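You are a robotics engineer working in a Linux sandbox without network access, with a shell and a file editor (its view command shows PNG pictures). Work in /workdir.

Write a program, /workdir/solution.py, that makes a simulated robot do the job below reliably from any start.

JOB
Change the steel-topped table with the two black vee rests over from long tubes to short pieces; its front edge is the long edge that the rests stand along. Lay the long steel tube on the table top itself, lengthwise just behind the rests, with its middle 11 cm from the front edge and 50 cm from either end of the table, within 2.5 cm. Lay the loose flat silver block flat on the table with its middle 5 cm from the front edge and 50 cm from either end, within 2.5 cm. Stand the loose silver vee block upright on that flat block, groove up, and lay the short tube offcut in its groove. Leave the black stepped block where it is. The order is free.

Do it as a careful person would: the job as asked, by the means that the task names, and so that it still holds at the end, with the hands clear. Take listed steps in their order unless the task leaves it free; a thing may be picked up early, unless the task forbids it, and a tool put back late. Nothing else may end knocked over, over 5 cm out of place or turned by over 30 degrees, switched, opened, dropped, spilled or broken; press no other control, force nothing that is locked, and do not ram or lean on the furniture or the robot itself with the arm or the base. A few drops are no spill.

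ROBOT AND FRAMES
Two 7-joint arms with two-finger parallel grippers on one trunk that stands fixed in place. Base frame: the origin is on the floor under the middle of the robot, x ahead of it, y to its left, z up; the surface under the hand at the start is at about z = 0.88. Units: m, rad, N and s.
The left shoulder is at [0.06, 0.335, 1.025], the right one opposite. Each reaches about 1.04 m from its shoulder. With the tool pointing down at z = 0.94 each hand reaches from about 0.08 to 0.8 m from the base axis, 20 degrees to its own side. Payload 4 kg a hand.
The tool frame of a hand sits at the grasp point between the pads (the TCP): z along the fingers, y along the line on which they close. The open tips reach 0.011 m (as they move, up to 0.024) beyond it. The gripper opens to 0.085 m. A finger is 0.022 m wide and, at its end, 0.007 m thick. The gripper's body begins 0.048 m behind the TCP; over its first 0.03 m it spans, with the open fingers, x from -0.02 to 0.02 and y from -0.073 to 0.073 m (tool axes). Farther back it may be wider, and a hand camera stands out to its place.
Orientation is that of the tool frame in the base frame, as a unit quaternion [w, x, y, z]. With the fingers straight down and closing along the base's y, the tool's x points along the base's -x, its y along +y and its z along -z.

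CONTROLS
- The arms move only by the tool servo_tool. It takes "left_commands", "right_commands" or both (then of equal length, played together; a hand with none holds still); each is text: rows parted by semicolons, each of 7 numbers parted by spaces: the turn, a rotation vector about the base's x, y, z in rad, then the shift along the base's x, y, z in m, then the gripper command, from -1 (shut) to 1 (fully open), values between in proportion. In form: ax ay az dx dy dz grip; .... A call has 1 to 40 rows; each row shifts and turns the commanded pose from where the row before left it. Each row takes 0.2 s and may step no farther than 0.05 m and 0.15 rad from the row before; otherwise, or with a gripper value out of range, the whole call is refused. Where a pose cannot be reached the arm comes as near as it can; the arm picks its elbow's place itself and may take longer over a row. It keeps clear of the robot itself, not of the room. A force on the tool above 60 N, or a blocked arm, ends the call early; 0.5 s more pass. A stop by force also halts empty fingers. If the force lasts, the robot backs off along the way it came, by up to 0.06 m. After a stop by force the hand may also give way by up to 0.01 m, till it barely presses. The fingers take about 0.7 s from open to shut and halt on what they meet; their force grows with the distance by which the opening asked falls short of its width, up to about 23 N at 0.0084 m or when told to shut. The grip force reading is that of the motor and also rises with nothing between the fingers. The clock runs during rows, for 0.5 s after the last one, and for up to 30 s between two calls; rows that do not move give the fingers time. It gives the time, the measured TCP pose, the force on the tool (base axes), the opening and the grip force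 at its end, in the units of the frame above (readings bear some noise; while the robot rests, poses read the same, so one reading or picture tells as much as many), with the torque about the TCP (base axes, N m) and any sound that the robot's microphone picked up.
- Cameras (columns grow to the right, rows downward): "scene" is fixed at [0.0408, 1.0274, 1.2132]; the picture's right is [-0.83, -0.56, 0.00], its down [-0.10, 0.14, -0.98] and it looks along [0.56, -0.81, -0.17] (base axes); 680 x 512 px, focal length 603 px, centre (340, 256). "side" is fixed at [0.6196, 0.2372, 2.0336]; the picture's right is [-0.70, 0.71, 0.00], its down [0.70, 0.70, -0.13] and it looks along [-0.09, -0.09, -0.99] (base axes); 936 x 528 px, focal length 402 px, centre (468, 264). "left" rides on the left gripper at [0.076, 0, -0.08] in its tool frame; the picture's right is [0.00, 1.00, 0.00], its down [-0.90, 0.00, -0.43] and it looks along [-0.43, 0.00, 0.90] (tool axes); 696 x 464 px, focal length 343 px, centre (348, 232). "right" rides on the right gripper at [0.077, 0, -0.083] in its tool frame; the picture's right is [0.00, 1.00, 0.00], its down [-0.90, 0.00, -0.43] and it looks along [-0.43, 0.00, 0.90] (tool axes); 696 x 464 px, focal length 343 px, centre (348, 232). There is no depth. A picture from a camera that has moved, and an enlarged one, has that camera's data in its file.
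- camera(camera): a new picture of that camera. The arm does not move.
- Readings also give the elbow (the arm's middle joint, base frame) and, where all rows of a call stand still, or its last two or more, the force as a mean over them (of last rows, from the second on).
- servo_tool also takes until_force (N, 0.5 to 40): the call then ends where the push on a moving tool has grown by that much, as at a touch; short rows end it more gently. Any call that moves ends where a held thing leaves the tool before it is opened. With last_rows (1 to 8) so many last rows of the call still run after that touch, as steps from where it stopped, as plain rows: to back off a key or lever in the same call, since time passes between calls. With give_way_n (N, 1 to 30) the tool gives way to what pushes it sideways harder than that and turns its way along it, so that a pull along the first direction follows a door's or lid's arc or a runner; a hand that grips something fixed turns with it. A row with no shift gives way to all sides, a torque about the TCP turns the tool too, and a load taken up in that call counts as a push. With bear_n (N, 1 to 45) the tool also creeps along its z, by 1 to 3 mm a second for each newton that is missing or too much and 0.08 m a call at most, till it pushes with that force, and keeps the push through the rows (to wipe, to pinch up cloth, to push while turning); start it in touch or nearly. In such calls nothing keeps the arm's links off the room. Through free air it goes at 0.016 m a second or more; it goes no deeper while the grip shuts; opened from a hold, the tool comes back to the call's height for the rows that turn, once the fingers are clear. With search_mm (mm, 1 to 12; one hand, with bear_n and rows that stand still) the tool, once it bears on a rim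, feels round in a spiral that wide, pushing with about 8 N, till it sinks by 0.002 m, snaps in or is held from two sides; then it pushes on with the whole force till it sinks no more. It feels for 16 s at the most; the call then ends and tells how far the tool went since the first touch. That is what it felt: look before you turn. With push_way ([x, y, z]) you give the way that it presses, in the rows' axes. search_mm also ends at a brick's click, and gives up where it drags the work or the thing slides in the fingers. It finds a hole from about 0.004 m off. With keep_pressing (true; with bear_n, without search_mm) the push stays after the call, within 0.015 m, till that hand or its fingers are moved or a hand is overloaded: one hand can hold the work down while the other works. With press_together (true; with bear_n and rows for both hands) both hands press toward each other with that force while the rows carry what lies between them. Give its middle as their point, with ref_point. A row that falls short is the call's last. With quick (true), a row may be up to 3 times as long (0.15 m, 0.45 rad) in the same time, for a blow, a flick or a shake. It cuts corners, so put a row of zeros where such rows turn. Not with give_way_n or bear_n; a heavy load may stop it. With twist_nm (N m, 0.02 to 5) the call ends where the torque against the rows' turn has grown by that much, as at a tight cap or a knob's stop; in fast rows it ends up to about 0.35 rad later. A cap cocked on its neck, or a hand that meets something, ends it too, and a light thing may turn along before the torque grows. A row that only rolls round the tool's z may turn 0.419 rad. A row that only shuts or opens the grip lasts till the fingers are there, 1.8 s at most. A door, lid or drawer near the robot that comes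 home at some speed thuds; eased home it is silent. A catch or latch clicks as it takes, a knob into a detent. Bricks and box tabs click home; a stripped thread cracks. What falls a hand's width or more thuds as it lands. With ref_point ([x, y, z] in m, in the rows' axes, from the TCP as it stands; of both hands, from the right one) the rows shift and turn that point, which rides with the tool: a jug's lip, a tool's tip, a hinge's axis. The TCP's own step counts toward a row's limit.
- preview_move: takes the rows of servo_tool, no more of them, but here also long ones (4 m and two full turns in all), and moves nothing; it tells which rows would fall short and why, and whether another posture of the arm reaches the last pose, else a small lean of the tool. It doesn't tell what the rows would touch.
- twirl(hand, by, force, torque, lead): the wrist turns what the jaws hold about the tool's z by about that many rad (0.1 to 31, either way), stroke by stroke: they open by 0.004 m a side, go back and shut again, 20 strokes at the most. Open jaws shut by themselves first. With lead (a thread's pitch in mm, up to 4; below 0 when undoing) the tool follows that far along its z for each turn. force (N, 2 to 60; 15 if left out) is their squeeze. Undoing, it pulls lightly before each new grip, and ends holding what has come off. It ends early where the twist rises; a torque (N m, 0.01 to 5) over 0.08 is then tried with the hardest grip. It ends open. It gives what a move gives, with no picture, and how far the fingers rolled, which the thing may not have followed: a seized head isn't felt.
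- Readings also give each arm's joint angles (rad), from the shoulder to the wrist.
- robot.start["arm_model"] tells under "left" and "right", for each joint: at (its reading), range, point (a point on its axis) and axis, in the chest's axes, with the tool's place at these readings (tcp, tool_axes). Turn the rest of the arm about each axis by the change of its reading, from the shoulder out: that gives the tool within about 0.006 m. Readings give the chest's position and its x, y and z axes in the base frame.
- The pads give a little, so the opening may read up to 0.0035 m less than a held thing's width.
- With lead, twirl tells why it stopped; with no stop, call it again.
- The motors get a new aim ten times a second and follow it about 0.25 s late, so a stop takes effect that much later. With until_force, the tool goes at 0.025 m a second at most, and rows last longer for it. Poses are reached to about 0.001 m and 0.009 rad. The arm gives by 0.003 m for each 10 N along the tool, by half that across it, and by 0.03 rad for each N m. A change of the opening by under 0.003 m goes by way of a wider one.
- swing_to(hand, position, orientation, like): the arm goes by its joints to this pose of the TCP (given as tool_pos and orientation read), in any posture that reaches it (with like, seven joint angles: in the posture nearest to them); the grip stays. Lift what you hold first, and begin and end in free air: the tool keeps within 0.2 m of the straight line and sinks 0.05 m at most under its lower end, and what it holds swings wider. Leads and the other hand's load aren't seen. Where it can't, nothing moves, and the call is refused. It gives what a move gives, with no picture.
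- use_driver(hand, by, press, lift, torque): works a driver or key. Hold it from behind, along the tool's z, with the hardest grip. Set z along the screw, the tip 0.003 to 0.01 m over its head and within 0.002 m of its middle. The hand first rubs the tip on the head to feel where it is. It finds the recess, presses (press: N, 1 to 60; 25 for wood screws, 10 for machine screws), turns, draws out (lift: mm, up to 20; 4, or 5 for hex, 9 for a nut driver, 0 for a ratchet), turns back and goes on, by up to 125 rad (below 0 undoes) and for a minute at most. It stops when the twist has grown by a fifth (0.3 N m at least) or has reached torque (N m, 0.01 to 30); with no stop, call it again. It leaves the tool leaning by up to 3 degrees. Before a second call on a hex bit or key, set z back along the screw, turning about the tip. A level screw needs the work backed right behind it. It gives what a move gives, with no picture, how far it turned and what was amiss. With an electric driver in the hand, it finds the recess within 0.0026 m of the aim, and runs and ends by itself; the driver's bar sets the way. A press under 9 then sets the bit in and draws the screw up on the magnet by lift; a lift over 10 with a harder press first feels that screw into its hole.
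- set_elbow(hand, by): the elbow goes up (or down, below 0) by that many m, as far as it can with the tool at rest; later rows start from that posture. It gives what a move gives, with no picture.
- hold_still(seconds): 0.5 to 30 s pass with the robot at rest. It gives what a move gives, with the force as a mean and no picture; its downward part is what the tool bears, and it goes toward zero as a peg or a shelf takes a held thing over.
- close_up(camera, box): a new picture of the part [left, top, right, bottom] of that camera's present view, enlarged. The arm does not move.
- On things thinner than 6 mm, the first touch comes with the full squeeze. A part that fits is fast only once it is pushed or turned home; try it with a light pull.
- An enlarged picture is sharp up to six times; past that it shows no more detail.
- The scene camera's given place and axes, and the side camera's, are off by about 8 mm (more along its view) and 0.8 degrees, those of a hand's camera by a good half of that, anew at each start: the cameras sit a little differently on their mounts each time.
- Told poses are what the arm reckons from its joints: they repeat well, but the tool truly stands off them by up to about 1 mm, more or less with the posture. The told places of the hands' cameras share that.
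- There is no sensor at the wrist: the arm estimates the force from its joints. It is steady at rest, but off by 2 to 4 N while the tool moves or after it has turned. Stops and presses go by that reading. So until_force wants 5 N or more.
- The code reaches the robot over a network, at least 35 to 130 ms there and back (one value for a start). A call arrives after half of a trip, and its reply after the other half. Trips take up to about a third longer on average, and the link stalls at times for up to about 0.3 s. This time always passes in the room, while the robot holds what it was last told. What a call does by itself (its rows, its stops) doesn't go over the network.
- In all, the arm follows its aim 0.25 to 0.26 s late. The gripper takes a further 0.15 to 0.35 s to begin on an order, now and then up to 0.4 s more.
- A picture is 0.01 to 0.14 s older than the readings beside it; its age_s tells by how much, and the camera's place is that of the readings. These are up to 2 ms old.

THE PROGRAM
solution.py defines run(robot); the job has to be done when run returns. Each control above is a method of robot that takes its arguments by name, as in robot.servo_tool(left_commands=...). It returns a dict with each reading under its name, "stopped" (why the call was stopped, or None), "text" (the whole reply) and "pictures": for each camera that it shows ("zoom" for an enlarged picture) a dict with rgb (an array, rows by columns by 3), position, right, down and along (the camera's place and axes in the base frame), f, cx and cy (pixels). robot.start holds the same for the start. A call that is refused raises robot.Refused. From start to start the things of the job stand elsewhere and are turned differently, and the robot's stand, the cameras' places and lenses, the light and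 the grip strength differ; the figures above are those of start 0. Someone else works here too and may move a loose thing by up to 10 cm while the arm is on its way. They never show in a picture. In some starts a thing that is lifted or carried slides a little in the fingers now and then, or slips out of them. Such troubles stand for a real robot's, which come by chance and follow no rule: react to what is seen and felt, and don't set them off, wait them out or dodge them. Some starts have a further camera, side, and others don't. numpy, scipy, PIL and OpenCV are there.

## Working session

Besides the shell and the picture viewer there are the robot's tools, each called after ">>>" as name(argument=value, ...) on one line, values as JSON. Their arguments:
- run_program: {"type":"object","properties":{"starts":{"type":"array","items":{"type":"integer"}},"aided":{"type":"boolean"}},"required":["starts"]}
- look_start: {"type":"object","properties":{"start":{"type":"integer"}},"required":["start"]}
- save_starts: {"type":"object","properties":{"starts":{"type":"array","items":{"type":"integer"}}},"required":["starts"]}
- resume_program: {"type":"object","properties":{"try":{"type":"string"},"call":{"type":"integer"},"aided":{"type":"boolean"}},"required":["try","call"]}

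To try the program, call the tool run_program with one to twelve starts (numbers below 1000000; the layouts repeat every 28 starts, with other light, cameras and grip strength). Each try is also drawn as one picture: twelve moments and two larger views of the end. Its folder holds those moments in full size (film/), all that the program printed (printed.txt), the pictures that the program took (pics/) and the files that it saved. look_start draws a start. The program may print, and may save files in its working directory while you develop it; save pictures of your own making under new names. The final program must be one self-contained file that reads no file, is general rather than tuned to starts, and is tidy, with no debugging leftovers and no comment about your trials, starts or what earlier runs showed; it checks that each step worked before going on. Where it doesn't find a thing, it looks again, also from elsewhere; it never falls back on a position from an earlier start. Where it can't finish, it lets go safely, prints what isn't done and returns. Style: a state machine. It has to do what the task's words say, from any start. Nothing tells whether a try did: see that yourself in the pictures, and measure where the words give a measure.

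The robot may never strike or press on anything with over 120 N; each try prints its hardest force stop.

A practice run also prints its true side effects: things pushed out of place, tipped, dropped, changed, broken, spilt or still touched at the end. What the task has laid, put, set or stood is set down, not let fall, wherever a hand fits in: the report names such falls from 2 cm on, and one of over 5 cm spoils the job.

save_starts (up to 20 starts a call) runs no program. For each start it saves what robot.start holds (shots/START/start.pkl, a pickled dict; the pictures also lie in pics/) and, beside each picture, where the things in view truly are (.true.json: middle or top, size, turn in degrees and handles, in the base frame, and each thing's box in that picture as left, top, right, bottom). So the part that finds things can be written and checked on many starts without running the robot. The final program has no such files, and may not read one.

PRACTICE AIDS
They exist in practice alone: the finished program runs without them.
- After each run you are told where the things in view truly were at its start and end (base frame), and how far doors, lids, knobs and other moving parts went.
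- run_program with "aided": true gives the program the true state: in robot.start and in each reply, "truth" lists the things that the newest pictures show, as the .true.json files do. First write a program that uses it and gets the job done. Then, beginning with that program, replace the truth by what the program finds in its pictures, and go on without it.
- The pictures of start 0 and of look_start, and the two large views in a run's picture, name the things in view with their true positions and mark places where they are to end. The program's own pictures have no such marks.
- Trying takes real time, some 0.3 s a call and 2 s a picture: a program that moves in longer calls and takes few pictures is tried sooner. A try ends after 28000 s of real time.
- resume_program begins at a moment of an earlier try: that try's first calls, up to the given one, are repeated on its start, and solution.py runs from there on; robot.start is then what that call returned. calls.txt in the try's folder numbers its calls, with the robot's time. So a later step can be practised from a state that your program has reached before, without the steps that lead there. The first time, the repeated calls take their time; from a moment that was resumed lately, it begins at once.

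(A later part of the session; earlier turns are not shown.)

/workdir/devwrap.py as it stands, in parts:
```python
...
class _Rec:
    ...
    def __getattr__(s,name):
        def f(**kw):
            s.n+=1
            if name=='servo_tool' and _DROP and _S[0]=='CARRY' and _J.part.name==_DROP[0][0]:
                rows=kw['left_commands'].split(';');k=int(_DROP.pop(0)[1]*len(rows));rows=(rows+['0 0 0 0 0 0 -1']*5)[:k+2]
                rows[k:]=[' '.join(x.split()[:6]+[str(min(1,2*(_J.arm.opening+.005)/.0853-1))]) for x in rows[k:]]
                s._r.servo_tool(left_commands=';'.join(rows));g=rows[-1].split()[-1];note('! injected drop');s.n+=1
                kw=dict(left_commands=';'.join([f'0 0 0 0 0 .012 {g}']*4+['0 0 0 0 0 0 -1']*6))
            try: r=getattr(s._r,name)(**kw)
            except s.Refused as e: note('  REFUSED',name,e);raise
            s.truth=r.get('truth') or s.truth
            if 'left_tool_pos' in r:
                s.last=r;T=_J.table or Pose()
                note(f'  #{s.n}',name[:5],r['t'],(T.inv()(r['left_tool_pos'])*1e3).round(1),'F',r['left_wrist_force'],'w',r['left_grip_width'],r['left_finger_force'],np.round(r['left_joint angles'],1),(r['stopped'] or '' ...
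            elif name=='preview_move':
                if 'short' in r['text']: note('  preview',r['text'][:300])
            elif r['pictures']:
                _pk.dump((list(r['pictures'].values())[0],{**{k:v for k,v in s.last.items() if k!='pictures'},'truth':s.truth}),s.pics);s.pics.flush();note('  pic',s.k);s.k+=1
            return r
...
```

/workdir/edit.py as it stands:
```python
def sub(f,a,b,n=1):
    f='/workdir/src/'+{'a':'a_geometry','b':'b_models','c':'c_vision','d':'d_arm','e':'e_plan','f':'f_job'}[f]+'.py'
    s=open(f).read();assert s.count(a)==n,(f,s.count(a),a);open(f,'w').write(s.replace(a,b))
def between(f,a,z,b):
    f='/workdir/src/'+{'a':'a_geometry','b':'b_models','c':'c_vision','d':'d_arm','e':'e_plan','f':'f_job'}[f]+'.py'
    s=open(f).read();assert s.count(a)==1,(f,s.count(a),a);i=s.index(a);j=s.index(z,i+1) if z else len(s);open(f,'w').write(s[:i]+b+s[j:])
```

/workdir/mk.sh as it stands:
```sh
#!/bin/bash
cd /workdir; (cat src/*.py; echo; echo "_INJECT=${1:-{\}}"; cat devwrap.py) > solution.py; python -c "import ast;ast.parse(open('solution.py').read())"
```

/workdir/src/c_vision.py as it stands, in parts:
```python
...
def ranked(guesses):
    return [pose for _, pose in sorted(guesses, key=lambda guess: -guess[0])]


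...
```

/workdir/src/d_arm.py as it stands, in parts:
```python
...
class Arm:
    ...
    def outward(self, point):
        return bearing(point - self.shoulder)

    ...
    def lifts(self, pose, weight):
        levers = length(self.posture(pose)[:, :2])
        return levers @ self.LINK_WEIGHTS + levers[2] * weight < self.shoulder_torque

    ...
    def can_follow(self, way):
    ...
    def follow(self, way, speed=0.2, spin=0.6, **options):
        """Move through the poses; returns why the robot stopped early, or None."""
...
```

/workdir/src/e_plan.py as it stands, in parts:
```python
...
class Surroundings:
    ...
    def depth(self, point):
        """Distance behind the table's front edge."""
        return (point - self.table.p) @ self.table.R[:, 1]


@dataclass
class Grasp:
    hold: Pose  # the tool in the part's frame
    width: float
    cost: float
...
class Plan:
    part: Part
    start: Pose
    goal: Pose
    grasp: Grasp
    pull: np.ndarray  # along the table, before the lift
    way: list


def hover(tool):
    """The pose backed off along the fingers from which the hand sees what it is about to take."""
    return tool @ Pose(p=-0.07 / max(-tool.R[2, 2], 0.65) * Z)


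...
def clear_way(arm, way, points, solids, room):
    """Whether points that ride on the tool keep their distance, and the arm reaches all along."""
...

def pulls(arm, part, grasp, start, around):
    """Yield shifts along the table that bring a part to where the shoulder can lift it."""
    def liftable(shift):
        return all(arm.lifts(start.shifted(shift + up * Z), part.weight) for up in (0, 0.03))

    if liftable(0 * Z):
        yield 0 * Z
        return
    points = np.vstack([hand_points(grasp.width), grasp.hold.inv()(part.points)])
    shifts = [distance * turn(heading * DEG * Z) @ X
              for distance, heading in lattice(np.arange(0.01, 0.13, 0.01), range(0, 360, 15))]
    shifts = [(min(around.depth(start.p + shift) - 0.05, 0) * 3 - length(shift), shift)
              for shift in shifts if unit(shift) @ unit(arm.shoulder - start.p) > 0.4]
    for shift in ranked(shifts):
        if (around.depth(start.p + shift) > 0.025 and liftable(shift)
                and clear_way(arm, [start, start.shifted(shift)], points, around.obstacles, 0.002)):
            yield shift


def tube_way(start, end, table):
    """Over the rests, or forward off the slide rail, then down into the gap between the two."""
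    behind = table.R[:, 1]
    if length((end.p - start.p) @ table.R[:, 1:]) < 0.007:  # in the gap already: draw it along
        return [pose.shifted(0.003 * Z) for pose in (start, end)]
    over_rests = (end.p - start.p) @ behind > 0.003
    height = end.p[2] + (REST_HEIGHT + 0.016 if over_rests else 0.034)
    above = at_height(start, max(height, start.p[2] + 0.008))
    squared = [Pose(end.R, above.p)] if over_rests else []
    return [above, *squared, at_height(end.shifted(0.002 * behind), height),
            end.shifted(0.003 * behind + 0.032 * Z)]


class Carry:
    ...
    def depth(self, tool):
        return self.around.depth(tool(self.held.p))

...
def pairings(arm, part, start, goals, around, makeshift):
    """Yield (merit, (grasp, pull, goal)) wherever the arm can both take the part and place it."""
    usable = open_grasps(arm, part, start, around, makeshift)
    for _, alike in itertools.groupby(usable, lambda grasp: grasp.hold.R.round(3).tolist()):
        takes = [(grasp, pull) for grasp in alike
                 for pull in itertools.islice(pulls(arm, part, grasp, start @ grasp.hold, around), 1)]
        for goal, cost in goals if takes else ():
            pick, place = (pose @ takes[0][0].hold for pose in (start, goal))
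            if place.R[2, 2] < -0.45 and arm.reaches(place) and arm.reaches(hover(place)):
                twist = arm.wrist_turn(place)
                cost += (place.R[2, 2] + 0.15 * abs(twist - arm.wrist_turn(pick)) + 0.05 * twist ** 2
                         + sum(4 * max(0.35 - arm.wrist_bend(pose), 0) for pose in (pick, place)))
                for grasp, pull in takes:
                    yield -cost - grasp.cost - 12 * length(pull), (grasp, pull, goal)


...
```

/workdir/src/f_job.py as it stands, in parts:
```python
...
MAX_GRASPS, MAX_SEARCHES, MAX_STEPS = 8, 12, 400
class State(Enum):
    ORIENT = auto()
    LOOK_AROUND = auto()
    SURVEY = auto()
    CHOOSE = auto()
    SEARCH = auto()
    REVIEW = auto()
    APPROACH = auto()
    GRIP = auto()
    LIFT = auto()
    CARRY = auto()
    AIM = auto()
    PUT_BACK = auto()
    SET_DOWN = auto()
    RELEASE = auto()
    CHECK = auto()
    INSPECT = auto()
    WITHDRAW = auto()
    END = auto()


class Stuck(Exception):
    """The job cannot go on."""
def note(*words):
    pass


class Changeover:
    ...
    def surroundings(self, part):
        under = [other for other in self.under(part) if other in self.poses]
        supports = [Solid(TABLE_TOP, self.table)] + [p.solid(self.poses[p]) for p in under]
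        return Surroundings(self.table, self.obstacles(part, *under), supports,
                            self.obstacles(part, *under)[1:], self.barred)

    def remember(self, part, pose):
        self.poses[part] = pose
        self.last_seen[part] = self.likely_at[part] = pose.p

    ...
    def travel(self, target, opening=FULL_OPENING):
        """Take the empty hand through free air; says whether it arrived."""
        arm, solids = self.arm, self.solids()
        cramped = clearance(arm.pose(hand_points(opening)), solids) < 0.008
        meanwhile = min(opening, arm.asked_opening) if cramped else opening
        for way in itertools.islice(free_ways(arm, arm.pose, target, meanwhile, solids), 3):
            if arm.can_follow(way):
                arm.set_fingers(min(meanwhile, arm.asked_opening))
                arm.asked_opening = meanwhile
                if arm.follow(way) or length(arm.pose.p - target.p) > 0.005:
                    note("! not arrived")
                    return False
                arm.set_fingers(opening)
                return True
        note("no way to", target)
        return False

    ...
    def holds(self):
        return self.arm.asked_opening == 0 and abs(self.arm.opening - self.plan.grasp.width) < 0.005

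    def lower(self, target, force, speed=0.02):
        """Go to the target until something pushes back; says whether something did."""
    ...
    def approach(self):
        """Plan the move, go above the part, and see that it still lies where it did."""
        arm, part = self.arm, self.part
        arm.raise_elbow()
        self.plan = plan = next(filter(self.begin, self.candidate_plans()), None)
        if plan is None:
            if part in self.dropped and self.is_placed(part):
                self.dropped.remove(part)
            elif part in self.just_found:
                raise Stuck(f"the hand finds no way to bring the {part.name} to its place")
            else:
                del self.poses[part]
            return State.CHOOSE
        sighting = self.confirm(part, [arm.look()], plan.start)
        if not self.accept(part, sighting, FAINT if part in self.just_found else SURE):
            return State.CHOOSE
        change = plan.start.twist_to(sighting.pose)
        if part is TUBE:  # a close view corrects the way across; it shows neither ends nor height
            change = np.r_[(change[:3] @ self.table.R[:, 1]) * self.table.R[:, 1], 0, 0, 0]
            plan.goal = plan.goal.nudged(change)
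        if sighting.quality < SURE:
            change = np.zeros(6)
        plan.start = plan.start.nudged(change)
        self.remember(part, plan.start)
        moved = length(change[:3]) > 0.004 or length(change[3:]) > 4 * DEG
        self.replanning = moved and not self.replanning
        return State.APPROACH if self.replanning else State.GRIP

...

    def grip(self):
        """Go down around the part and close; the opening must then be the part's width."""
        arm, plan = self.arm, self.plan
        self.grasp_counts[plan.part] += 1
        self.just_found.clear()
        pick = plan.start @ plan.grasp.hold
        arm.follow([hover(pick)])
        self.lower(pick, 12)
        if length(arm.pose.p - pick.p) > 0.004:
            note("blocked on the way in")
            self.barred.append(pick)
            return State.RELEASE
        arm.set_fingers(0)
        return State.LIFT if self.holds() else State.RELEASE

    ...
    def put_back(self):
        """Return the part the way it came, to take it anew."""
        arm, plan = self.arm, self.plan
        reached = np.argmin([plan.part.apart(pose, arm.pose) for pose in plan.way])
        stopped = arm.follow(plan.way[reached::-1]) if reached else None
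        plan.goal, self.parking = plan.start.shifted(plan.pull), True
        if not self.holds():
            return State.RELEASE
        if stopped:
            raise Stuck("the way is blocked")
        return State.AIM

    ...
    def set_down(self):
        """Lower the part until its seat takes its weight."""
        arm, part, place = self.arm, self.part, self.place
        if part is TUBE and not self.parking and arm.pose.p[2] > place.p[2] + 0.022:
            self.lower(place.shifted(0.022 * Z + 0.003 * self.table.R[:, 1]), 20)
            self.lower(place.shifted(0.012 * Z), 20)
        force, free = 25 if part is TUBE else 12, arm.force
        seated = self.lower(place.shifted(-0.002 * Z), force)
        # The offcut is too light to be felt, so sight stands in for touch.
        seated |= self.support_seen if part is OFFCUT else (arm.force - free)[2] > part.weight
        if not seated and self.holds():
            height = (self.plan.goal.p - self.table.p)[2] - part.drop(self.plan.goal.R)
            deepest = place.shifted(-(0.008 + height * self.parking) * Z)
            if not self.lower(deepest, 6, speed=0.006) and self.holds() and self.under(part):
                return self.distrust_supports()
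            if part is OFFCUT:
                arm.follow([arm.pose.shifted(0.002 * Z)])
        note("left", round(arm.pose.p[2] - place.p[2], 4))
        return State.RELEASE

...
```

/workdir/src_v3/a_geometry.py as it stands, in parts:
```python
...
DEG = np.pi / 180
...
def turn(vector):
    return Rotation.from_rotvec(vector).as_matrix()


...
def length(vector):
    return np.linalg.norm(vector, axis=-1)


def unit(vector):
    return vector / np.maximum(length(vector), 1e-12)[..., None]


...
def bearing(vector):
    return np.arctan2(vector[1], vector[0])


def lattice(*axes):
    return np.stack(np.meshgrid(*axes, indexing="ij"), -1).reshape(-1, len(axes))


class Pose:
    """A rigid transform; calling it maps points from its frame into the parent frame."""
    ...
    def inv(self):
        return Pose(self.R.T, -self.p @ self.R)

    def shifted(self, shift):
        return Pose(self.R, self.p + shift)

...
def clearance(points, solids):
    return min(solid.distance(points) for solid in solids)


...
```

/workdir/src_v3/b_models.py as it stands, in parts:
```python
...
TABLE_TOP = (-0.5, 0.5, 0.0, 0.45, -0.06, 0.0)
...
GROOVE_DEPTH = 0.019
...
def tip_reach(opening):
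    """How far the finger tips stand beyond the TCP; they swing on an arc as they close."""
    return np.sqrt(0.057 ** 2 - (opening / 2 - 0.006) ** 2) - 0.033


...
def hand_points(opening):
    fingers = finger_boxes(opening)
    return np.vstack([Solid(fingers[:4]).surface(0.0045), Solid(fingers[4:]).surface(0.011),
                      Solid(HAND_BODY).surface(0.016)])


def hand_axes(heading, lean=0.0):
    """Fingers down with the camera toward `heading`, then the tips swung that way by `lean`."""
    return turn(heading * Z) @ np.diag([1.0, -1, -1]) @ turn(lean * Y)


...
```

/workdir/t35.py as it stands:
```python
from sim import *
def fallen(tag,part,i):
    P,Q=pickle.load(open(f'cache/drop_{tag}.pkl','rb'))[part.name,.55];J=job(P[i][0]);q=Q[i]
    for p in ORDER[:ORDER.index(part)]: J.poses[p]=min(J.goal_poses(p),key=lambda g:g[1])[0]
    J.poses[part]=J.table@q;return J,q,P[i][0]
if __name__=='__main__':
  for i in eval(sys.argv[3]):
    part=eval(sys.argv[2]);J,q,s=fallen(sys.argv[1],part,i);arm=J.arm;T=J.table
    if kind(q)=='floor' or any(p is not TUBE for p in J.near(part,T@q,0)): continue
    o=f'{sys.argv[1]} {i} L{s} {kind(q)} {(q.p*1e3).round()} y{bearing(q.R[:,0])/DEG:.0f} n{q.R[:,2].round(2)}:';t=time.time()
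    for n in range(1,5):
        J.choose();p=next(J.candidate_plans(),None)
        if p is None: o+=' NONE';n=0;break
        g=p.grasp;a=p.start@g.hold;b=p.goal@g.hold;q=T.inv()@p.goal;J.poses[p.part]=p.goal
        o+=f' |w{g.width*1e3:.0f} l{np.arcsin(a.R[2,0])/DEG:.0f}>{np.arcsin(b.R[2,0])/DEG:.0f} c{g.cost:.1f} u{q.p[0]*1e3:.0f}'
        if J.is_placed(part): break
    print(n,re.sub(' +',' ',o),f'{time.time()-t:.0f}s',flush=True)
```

```bash
cd /workdir && export OMP_NUM_THREADS=1 && python - <<'E'
from edit import *
between('e','def pulls(','def tube_way','''def level_shifts(distances):
    return [distance * turn(heading * DEG * Z) @ X
            for distance, heading in lattice(distances, range(0, 360, 15))]


def pull_to_lift(arm, part, grasp, start, around):
    """The shift along the table that brings a part to where the shoulder can lift it, or None."""
    def liftable(shift):
        return all(arm.lifts(start.shifted(shift + up * Z), part.weight) for up in (0, 0.03))

    if liftable(0 * Z):
        return 0 * Z
    points = np.vstack([hand_points(grasp.width), grasp.hold.inv()(part.points)])
    for shift in ranked((3 * min(around.depth(start.p + shift) - 0.05, 0) - length(shift), shift)
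                        for shift in level_shifts(np.arange(0.01, 0.13, 0.01))
                        if unit(shift) @ unit(arm.shoulder - start.p) > 0.4):
        if (around.bears(start.p + shift) and liftable(shift)
                and clear_way(arm, [start, start.shifted(shift)], points, around.obstacles, 0.002)):
            return shift
    return None


def drags(arm, part, pose, around):
    """Yield (tool, shift): shut fingers on top of a hemmed-in block, and its way to more room."""
    def room(shift):
        return clearance(pose(part.points) + shift, around.obstacles)

    top = pose.p + Z / np.max(np.abs(pose.R[2]) / part.half)
    least = min(room(0 * Z), 0.002) - 0.001
    shifts = ranked((min(room(shift), 0.022) - 0.1 * length(shift), shift)
                    for shift in level_shifts(np.arange(0.02, 0.071, 0.01))
                    if around.bears(pose.p + shift)
                    and all(room(share * shift) > least for share in (0.2, 0.5, 1)))
    for shift in shifts[:3]:
        for lean, aside in lattice(range(0, 41, 10), (0, -30, 30, -60, 60, -90, 90)) * DEG:
            axes = hand_axes(arm.outward(top) + aside, lean)
            tool = Pose(axes, top - tip_reach(0) * axes[:, 2])
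            way = [hover(tool), tool, tool.shifted(shift), hover(tool.shifted(shift))]
            if (all(map(arm.reaches, way))
                    and clear_way(arm, way, hand_points(0), around.obstacles, 0.003)):
                yield tool, shift


''')
sub('e','''        takes = [(grasp, pull) for grasp in alike
                 for pull in itertools.islice(pulls(arm, part, grasp, start @ grasp.hold, around), 1)]
''','''        takes = [(grasp, pull_to_lift(arm, part, grasp, start @ grasp.hold, around))
                 for grasp in alike]
        takes = [(grasp, pull) for grasp, pull in takes if pull is not None]
''')
sub('e','''        return (point - self.table.p) @ self.table.R[:, 1]
''','''        return (point - self.table.p) @ self.table.R[:, 1]

    def bears(self, point):
        """Whether a part with its middle there is safely on the table."""
        x, y, _ = self.table.inv()(point)
        return min(y, TABLE_TOP[1] - abs(x)) > 0.025
''')
sub('e','''    way: list
''','''    way: list
    returning: bool = False
''')
sub('f','''    GRIP = auto()
''','''    DRAG = auto()
    GRIP = auto()
''')
sub('f','''                raise Stuck(f"the hand finds no way to bring the {part.name} to its place")
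''','''                return State.DRAG
''')
sub('f','''    def grip(self):''','''    def drag(self):
        """Slide a block that the fingers cannot get round to where they can, by its top."""
        arm, part, pose = self.arm, self.part, self.poses[self.part]
        possible = not part.is_round and self.grasp_counts[part] < MAX_GRASPS
        for tool, shift in drags(arm, part, pose, self.surroundings(part)) if possible else ():
            if arm.can_follow([hover(tool), tool, tool.shifted(shift)]) and self.travel(hover(tool), 0):
                note("! drag", tool, shift @ self.table.R)
                self.grasp_counts[part] += 1
                self.just_found.clear()
                if self.lower(tool.shifted(-GROOVE_DEPTH * Z), 8):
                    arm.follow([arm.pose] * 4 + [arm.pose.shifted(shift)], speed=0.015,
                               bear_n=15, push_way=[0, 0, -1])
                    self.remember(part, pose.shifted(shift))
                arm.follow([hover(arm.pose)], speed=0.1)
                return State.CHECK
        raise Stuck(f"the hand finds no way to bring the {part.name} to its place")

    def grip(self):''')
sub('f','''        reached = np.argmin(''','''        if plan.returning:
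            raise Stuck(f"the {plan.part.name} cannot be put back")
        plan.returning = True
        reached = np.argmin(''')
sub('f','''        if not seated and self.holds():
            height =''','''        if not seated and self.holds():
            height =''')
sub('f','''        seated = self.lower(place.shifted(-0.002 * Z), force)
''','''        seated = self.lower(place.shifted(-0.002 * Z), force)
        if not seated and arm.pose.p[2] > place.p[2] + 0.012 and self.holds():
            note("! fell short")
            return State.PUT_BACK  # the arm falls short of the place
''')
sub('f','meanwhile, solids), 3):','meanwhile, solids), 6):')
s=open('t35.py').read()
s=s.replace("        if p is None: o+=' NONE';n=0;break","""        if p is None:
            d=next(drags(arm,J.part,J.poses[J.part],J.surroundings(J.part)),None)
            if d is None: o+=' NONE';n=0;break
            o+=f' DRAG{(d[1]@T.R*1e3).round()[:2]}';q=J.poses[J.part];J.poses[J.part]=Pose(turn(bearing(q.R[:,0])*Z),(*(q.p+d[1])[:2],.88+part.half[2]));continue""")
open('t35.py','w').write(s)
E
(timeout 570 python t35.py sq0 FLAT "9,63,90,102,141,177,192,219,246,294,348" >/tmp/a & timeout 570 python t35.py sq1 FLAT "60,72,102,141,189,222,231,243,258" >/tmp/b; wait); cat /tmp/a /tmp/b | cut -c1-130; (timeout 450 python t35.py sq0 VEE "range(0,364,5)" >/tmp/a & timeout 450 python t35.py sq1 VEE "range(0,364,5)" >/tmp/b; wait); cat /tmp/a /tmp/b | cut -c1 | sort | uniq -c; cat /tmp/a /tmp/b | grep "^[034]\|DRAG" | cut -c1-160 | head -20
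```

```text
2 sq0 9 L0 up [-262. 49. 14.] y2 n[-0.04 -0.01 1. ]: DRAG[-35. -20.] |w50 l15>15 c0.7 u0 6s
2 sq0 63 L4 up [-270. 55. 12.] y-177 n[-0. 0. 1.]: DRAG[-21. -21.] |w75 l15>15 c1.5 u0 8s
2 sq0 90 L6 up [-259. 54. 14.] y-2 n[-0.04 -0. 1. ]: DRAG[-35. -20.] |w50 l15>15 c0.8 u0 5s
2 sq0 102 L6 up [-135. 50. 14.] y-1 n[ 0.04 -0. 1. ]: DRAG[ 35. -20.] |w50 l7>7 c0.7 u0 5s
2 sq0 141 L10 up [-262. 56. 14.] y-177 n[-0.04 0. 1. ]: DRAG[-35. -20.] |w75 l22>22 c1.6 u0 5s
2 sq0 177 L12 up [-133. 54. 14.] y179 n[ 0.04 -0. 1. ]: DRAG[ 26. -15.] |w75 l0>0 c1.4 u0 5s
2 sq0 192 L14 up [-270. 45. 12.] y-177 n[-0. 0. 1.]: DRAG[-26. -15.] |w75 l15>15 c1.5 u0 5s
2 sq0 219 L16 up [-271. 57. 12.] y-3 n[-0. -0. 1.]: DRAG[-21. -21.] |w75 l15>15 c1.5 u0 4s
2 sq0 246 L18 up [-259. 57. 14.] y180 n[-0.04 -0. 1. ]: DRAG[-35. -20.] |w75 l22>22 c1.6 u0 4s
2 sq0 294 L22 up [-270. 47. 12.] y-1 n[-0. -0. 1.]: DRAG[-26. -15.] |w50 l15>15 c0.8 u0 4s
2 sq0 348 L26 up [-271. 53. 12.] y10 n[-0. 0. 1.]: DRAG[-21. -21.] |w75 l15>15 c1.5 u0 4s
2 sq1 60 L5 up [-263. 57. 14.] y-176 n[-0.04 -0. 1. ]: DRAG[-28. -28.] |w50 l15>15 c0.7 u0 5s
2 sq1 72 L5 up [-135. 52. 14.] y180 n[ 0.04 -0. 1. ]: DRAG[ 26. -15.] |w75 l0>0 c1.4 u0 5s
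2 sq1 102 L7 up [-126. 51. 12.] y2 n[-0. 0. 1.]: DRAG[ 21. -21.] |w50 l-7>-7 c0.7 u0 6s
2 sq1 141 L11 up [-259. 53. 14.] y-177 n[-0.04 -0. 1. ]: DRAG[-35. -20.] |w75 l15>15 c1.5 u0 5s
2 sq1 189 L15 up [-264. 55. 14.] y1 n[-0.04 -0. 1. ]: DRAG[-35. -20.] |w75 l15>15 c1.5 u0 4s
2 sq1 222 L17 tilt [-241. 64. 33.] y28 n[-0.55 -0.25 0.8 ]: DRAG[-52. -30.] |w75 l15>15 c1.5 u0 4s
2 sq1 231 L17 up [-130. 52. 14.] y4 n[ 0.03 -0.01 1. ]: DRAG[ 26. -15.] |w75 l0>0 c1.4 u0 5s
2 sq1 243 L19 up [-272. 50. 12.] y-167 n[-0. 0. 1.]: DRAG[-21. -21.] |w75 l15>15 c1.5 u0 5s
2 sq1 258 L19 up [-134. 54. 14.] y-180 n[ 0.04 -0. 1. ]: DRAG[ 26. -15.] |w75 l0>0 c1.4 u0 5s
     80 1
     15 2
      2 3
3 sq0 50 L2 side [147. 53. 26.] y91 n[-1. -0.02 -0.07]: |w55 l15>11 c1.9 u110 |w55 l38>-52 c1.8 u110 |w50 l8>8 c0.5 u0 31s
3 sq1 50 L3 side [149. 55. 26.] y81 n[-0.99 0.15 -0.07]: |w55 l15>11 c1.9 u110 |w55 l38>-52 c1.8 u110 |w50 l8>8 c0.5 u0 31s
```

```bash
cd /workdir && python - <<'E'
s=open('devwrap.py').read()
s=s.replace("k=int(_DROP.pop(0)[1]*len(rows));","a=_DROP.pop(0)[1];k=int(a*len(rows)) if abs(a)<=1 else int(np.abs(_J.table.inv()(_J.arm.pose.p+np.cumsum([[float(x) for x in r.split()[3:6]] for r in rows],0))[:,0]*1e3-a).argmin())-3;k=max(k,0);")
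open('devwrap.py','w').write(s)
E
./mk.sh "{44:[('flat block',-265)],45:[('flat block',-135),('vee block',150)],46:[('vee block',235)],51:[('flat block',-230),('vee block',200)],52:[('flat block',-170),('vee block',170)],53:[('flat block',-300),('tube offcut',200)],54:[('flat block',-245),('vee block',300)],55:[('vee block',245),('tube offcut',100)]}"
```

```text
(no output)
```

>>> run_program(starts=[44,45,46,51,52,53,54,55], aided=true)

```text
start 44: the program ran to its end; ended at 318 s after 181 calls; force stops 0; side effects: none; picture: runs/019_start44/film.png
truly, at the start (base frame, m): long tube middle [0.608, 0.17, 0.919], turned -135.0 degrees; transfer table top [0.615, 0.163, 0.88], turned -135.0 degrees; setup block middle [0.901, 0.428, 0.892], turned -86.0 degrees; vee block middle [0.281, -0.124, 0.902], turned -102.0 degrees; tube offcut middle [0.334, -0.051, 0.892], turned -135.0 degrees
truly, at the end (base frame, m): long tube middle [0.635, 0.144, 0.892], turned -135.0 degrees; transfer table top [0.615, 0.163, 0.88], turned -135.0 degrees; setup block middle [0.602, 0.177, 0.892], turned -135.0 degrees; vee block middle [0.603, 0.177, 0.927], turned -45.0 degrees; tube offcut middle [0.602, 0.177, 0.949], turned -45.0 degrees
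The table is changed over.

start 45: the program ran to its end; ended at 363 s after 199 calls; force stops 0; side effects: none; picture: runs/019_start45/film.png
truly, at the start (base frame, m): long tube middle [0.608, 0.241, 0.919], turned -135.0 degrees; transfer table top [0.615, 0.233, 0.88], turned -135.0 degrees; setup block middle [0.87, 0.502, 0.892], turned -45.0 degrees; vee block middle [0.263, -0.054, 0.902], turned 65.0 degrees; tube offcut middle [0.369, -0.024, 0.892], turned 143.0 degrees
truly, at the end (base frame, m): long tube middle [0.635, 0.215, 0.892], turned -135.0 degrees; transfer table top [0.615, 0.233, 0.88], turned -135.0 degrees; setup block middle [0.602, 0.248, 0.892], turned -136.0 degrees; vee block middle [0.605, 0.248, 0.927], turned 135.0 degrees; tube offcut middle [0.604, 0.249, 0.949], turned 135.0 degrees
The table is changed over.

start 46: the program ran to its end; ended at 293 s after 161 calls; force stops 0; side effects: none; picture: runs/019_start46/film.png
truly, at the start (base frame, m): long tube middle [0.608, 0.24, 0.919], turned -135.0 degrees; transfer table top [0.615, 0.233, 0.88], turned -135.0 degrees; setup block middle [0.863, 0.522, 0.892], turned 139.0 degrees; vee block middle [0.274, -0.059, 0.902], turned -47.0 degrees; tube offcut middle [0.334, 0.02, 0.892], turned -135.0 degrees
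truly, at the end (base frame, m): long tube middle [0.635, 0.214, 0.892], turned -135.0 degrees; transfer table top [0.615, 0.233, 0.88], turned -135.0 degrees; setup block middle [0.601, 0.247, 0.892], turned 45.0 degrees; vee block middle [0.603, 0.246, 0.927], turned -45.0 degrees; tube offcut middle [0.603, 0.246, 0.949], turned -45.0 degrees
The table is changed over.

start 51: the program ran to its end; ended at 357 s after 191 calls; force stops 0; side effects: none; picture: runs/019_start51/film.png
truly, at the start (base frame, m): long tube middle [0.608, 0.241, 0.919], turned -135.0 degrees; transfer table top [0.615, 0.233, 0.88], turned -135.0 degrees; setup block middle [0.865, 0.53, 0.892], turned 46.0 degrees; vee block middle [0.346, -0.049, 0.902], turned -135.0 degrees; tube offcut middle [0.334, 0.02, 0.892], turned -135.0 degrees
truly, at the end (base frame, m): long tube middle [0.635, 0.215, 0.892], turned -135.0 degrees; transfer table top [0.615, 0.233, 0.88], turned -135.0 degrees; setup block middle [0.602, 0.247, 0.892], turned 45.0 degrees; vee block middle [0.602, 0.248, 0.927], turned -45.0 degrees; tube offcut middle [0.602, 0.248, 0.949], turned -45.0 degrees
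The table is changed over.

start 52: the program ran to its end; ended at 616 s after 303 calls; force stops 0; side effects: v block tipped; setup block tipped; v block on the floor; offcut on the floor; v block was dropped, not set down; picture: runs/019_start52/film.png
truly, at the start (base frame, m): long tube middle [0.608, 0.17, 0.919], turned -135.0 degrees; transfer table top [0.615, 0.163, 0.88], turned -135.0 degrees; setup block middle [0.856, 0.446, 0.892], turned -134.0 degrees; vee block middle [0.375, -0.121, 0.902], turned 12.0 degrees; tube offcut middle [0.404, 0.032, 0.892], turned -132.0 degrees
truly, at the end (base frame, m): long tube middle [0.636, 0.145, 0.892], turned -135.0 degrees; transfer table top [0.615, 0.163, 0.88], turned -135.0 degrees; setup block middle [0.602, 0.176, 0.892], turned 45.0 degrees; vee block middle [0.474, 0.014, 0.025], turned -55.0 degrees; tube offcut middle [0.235, 0.271, 0.012], turned 7.0 degrees
Stopped in CHOOSE: the vee block cannot be found
Not in place: vee block, tube offcut

start 53: the program ran to its end; ended at 390 s after 227 calls; force stops 0; side effects: offcut on the floor; picture: runs/019_start53/film.png
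truly, at the start (base frame, m): long tube middle [0.608, 0.17, 0.919], turned -135.0 degrees; transfer table top [0.615, 0.163, 0.88], turned -135.0 degrees; setup block middle [0.877, 0.416, 0.892], turned -141.0 degrees; vee block middle [0.286, -0.146, 0.902], turned 164.0 degrees; tube offcut middle [0.352, -0.083, 0.892], turned 33.0 degrees
truly, at the end (base frame, m): long tube middle [0.634, 0.143, 0.892], turned -135.0 degrees; transfer table top [0.615, 0.163, 0.88], turned -135.0 degrees; setup block middle [0.594, 0.185, 0.892], turned -135.0 degrees; vee block middle [0.595, 0.186, 0.927], turned 135.0 degrees; tube offcut middle [0.18, -0.344, 0.013], turned -99.0 degrees
Stopped in CHOOSE: the tube offcut cannot be found
Not in place: tube offcut

start 54: the program ran to its end; ended at 368 s after 192 calls; force stops 0; side effects: none; picture: runs/019_start54/film.png
truly, at the start (base frame, m): long tube middle [0.608, 0.17, 0.919], turned -135.0 degrees; transfer table top [0.615, 0.163, 0.88], turned -135.0 degrees; setup block middle [0.884, 0.437, 0.892], turned -63.0 degrees; vee block middle [0.337, -0.099, 0.902], turned -159.0 degrees; tube offcut middle [0.261, -0.145, 0.892], turned -118.0 degrees
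truly, at the end (base frame, m): long tube middle [0.635, 0.144, 0.892], turned -135.0 degrees; transfer table top [0.615, 0.163, 0.88], turned -135.0 degrees; setup block middle [0.595, 0.185, 0.892], turned -135.0 degrees; vee block middle [0.595, 0.185, 0.927], turned -45.0 degrees; tube offcut middle [0.595, 0.186, 0.949], turned -45.0 degrees
The table is changed over.

start 55: the program ran to its end; ended at 359 s after 206 calls; force stops 0; side effects: offcut on the floor; picture: runs/019_start55/film.png
truly, at the start (base frame, m): long tube middle [0.608, 0.24, 0.919], turned -135.0 degrees; transfer table top [0.615, 0.233, 0.88], turned -135.0 degrees; setup block middle [0.864, 0.536, 0.892], turned -10.0 degrees; vee block middle [0.283, -0.065, 0.902], turned 102.0 degrees; tube offcut middle [0.334, 0.02, 0.892], turned -135.0 degrees
truly, at the end (base frame, m): long tube middle [0.634, 0.214, 0.892], turned -135.0 degrees; transfer table top [0.615, 0.233, 0.88], turned -135.0 degrees; setup block middle [0.594, 0.256, 0.892], turned 45.0 degrees; vee block middle [0.594, 0.257, 0.927], turned 135.0 degrees; tube offcut middle [0.569, 0.367, 0.013], turned 20.0 degrees
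Stopped in CHOOSE: the tube offcut cannot be found
Not in place: tube offcut
```

```bash
cd /workdir && export OMP_NUM_THREADS=1 && python anom.py 019 | head -150; wc -l src/*.py; cat mk.sh
```

```text
019_start44 [1, 2, 2, 1] ! injected drop ; SEARCH:flat; slide vee [-6. 26.] -0deg(tilt 0 true 0); ! slid 
019_start45 [1, 2, 2, 1] LIFT:flat err[ 0. -2. -5.] q0.91; ! injected drop ; SEARCH:flat; ! injected drop ; SEARCH:vee; INSP:vee q0.53
019_start46 [1, 1, 2, 1] slide flat [-4.  7.] 2deg(tilt 2 true 2); LIFT:vee err[-0. -1. -5.] q0.94; slide vee [-4.  4.] -2deg(tilt 2 true 0); ! injected drop ; SEARCH:vee; LIFT:vee err[-0. -1. -5.] q0.96; slide vee [-3.  5.] 0deg(tilt 1 true 0); AIM:vee err[-0. -1. -6.] q0.95
019_start51 [1, 2, 2, 1] ! injected drop ; SEARCH:flat; ! injected drop ; SEARCH:vee
019_start52 [1, 3, 1] ! injected drop ; SEARCH:flat; ! injected drop ; SEARCH:vee; SEAR:offcut q0.29; SEAR:offcut err[ 55. 269. 881.] q0.29; MOVED offcut [242.  13.  12.]->[ 192. -276. -868.]; SEAR:vee q0.31; SEAR:vee err[ 39. -13. 880.] q0.31; SEAR:vee q0.32; SEAR:vee err[-19. -75. 880.] q0.32; SEAR:offcut q0.51; SEAR:offcut err[-175.  398.  881.] q0.51; SEAR:vee q0.4; SEAR:vee err[ 83.  52. 893.] q0.4; SEAR:offcut q0.51; SEAR:offcut err[ 37. 337. 881.] q0.51; SEAR:vee q0.32; SEAR:vee err[-441.  -71.  883.] q0.32; SEAR:offcut q0.39; SEAR:offcut err[-274.  424.  941.] q0.39; SEAR:vee q0.37; SEAR:vee err[-590.   57.  898.] q0.37; SEAR:offcut q0.37; SEAR:offcut err[-598.  414.  894.] q0.37; SEARCH:offcut; SEAR:vee q0.33; SEAR:vee err[ 14. -61. 883.] q0.33; SEAR:offcut q0.4; SEAR:offcut err[ 14. 328. 914.] q0.4; SEAR:vee q0.3; SEAR:vee err[-18. -59. 883.] q0.3; SEAR:offcut q0.41; SEAR:offcut err[ 11. 341. 906.] q0.41; SEAR:vee q0.37; SEAR:vee err[ 82.  46. 904.] q0.37; SEAR:offcut q0.47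; SEAR:offcut err[ 37. 338. 881.] q0.47; SEAR:vee q0.3; SEAR:vee err[-442.  -70.  883.] q0.3; SEAR:offcut q0.4; SEAR:offcut err[-274.  424.  942.] q0.4; SEAR:vee q0.41; SEAR:vee err[-546.   55.  931.] q0.41; SEAR:offcut q0.41; SEAR:offcut err[-539.  427.  938.] q0.41; ! stopped Traceback (most recent call last): 
019_start53 [1, 2, 1, 1] ! injected drop ; SEARCH:flat; LIFT:vee err[-1. -1. -6.] q0.96; slide vee [-3.  3.] 1deg(tilt 1 true 0); AIM:vee err[ 0. -1. -6.] q0.93; ! injected drop ; SEARCH:offcut; SEAR:offcut q0.52; SEAR:offcut err[-388.   28.  882.] q0.52; SEAR:offcut q0.53; SEAR:offcut err[-438.  -58.  878.] q0.53; SEAR:offcut q0.45; SEAR:offcut err[-388.   28.  883.] q0.45; SEAR:offcut q0.42; SEAR:offcut err[-914.  -48.  878.] q0.42; SEAR:offcut q0.46; SEAR:offcut err[-1005.    30.   938.] q0.46; ! stopped Traceback (most recent call last): 
019_start54 [1, 2, 2, 1] ! injected drop ; SEARCH:flat; ! flipped ; LIFT:vee err[-2.  2. -4.] q0.9; slide vee [-1.  4.] -4deg(tilt 4 true 0); ! injected drop ; SEARCH:vee; slide vee [-0.  6.] -1deg(tilt 0 true 0)
019_start55 [1, 1, 2] slide flat [-3.  6.] 2deg(tilt 3 true 2); ! injected drop ; SEARCH:vee; SEAR:offcut q0.24; SEAR:offcut err[412.  78. 878.] q0.24; MOVED offcut [350.  23.  13.]->[ -62.  -56. -866.]; SEARCH:offcut; SEAR:offcut q0.42; SEAR:offcut err[290. 122. 878.] q0.42; SEAR:offcut q0.47; SEAR:offcut err[291. 118. 878.] q0.47; SEAR:offcut q0.43; SEAR:offcut err[341. 205. 882.] q0.43; SEAR:offcut q0.42; SEAR:offcut err[-18. 207. 937.] q0.42; SEAR:offcut q0.46; SEAR:offcut err[-382.  113.  929.] q0.46; slide vee [-1.  5.] 0deg(tilt 0 true 0); ! stopped Traceback (most recent call last): 
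  195 src/a_geometry.py
  165 src/b_models.py
  466 src/c_vision.py
  150 src/d_arm.py
  394 src/e_plan.py
  645 src/f_job.py
 2015 total
#!/bin/bash
cd /workdir; (cat src/*.py; echo; echo "_INJECT=${1:-{\}}"; cat devwrap.py) > solution.py; python -c "import ast;ast.parse(open('solution.py').read())"
```

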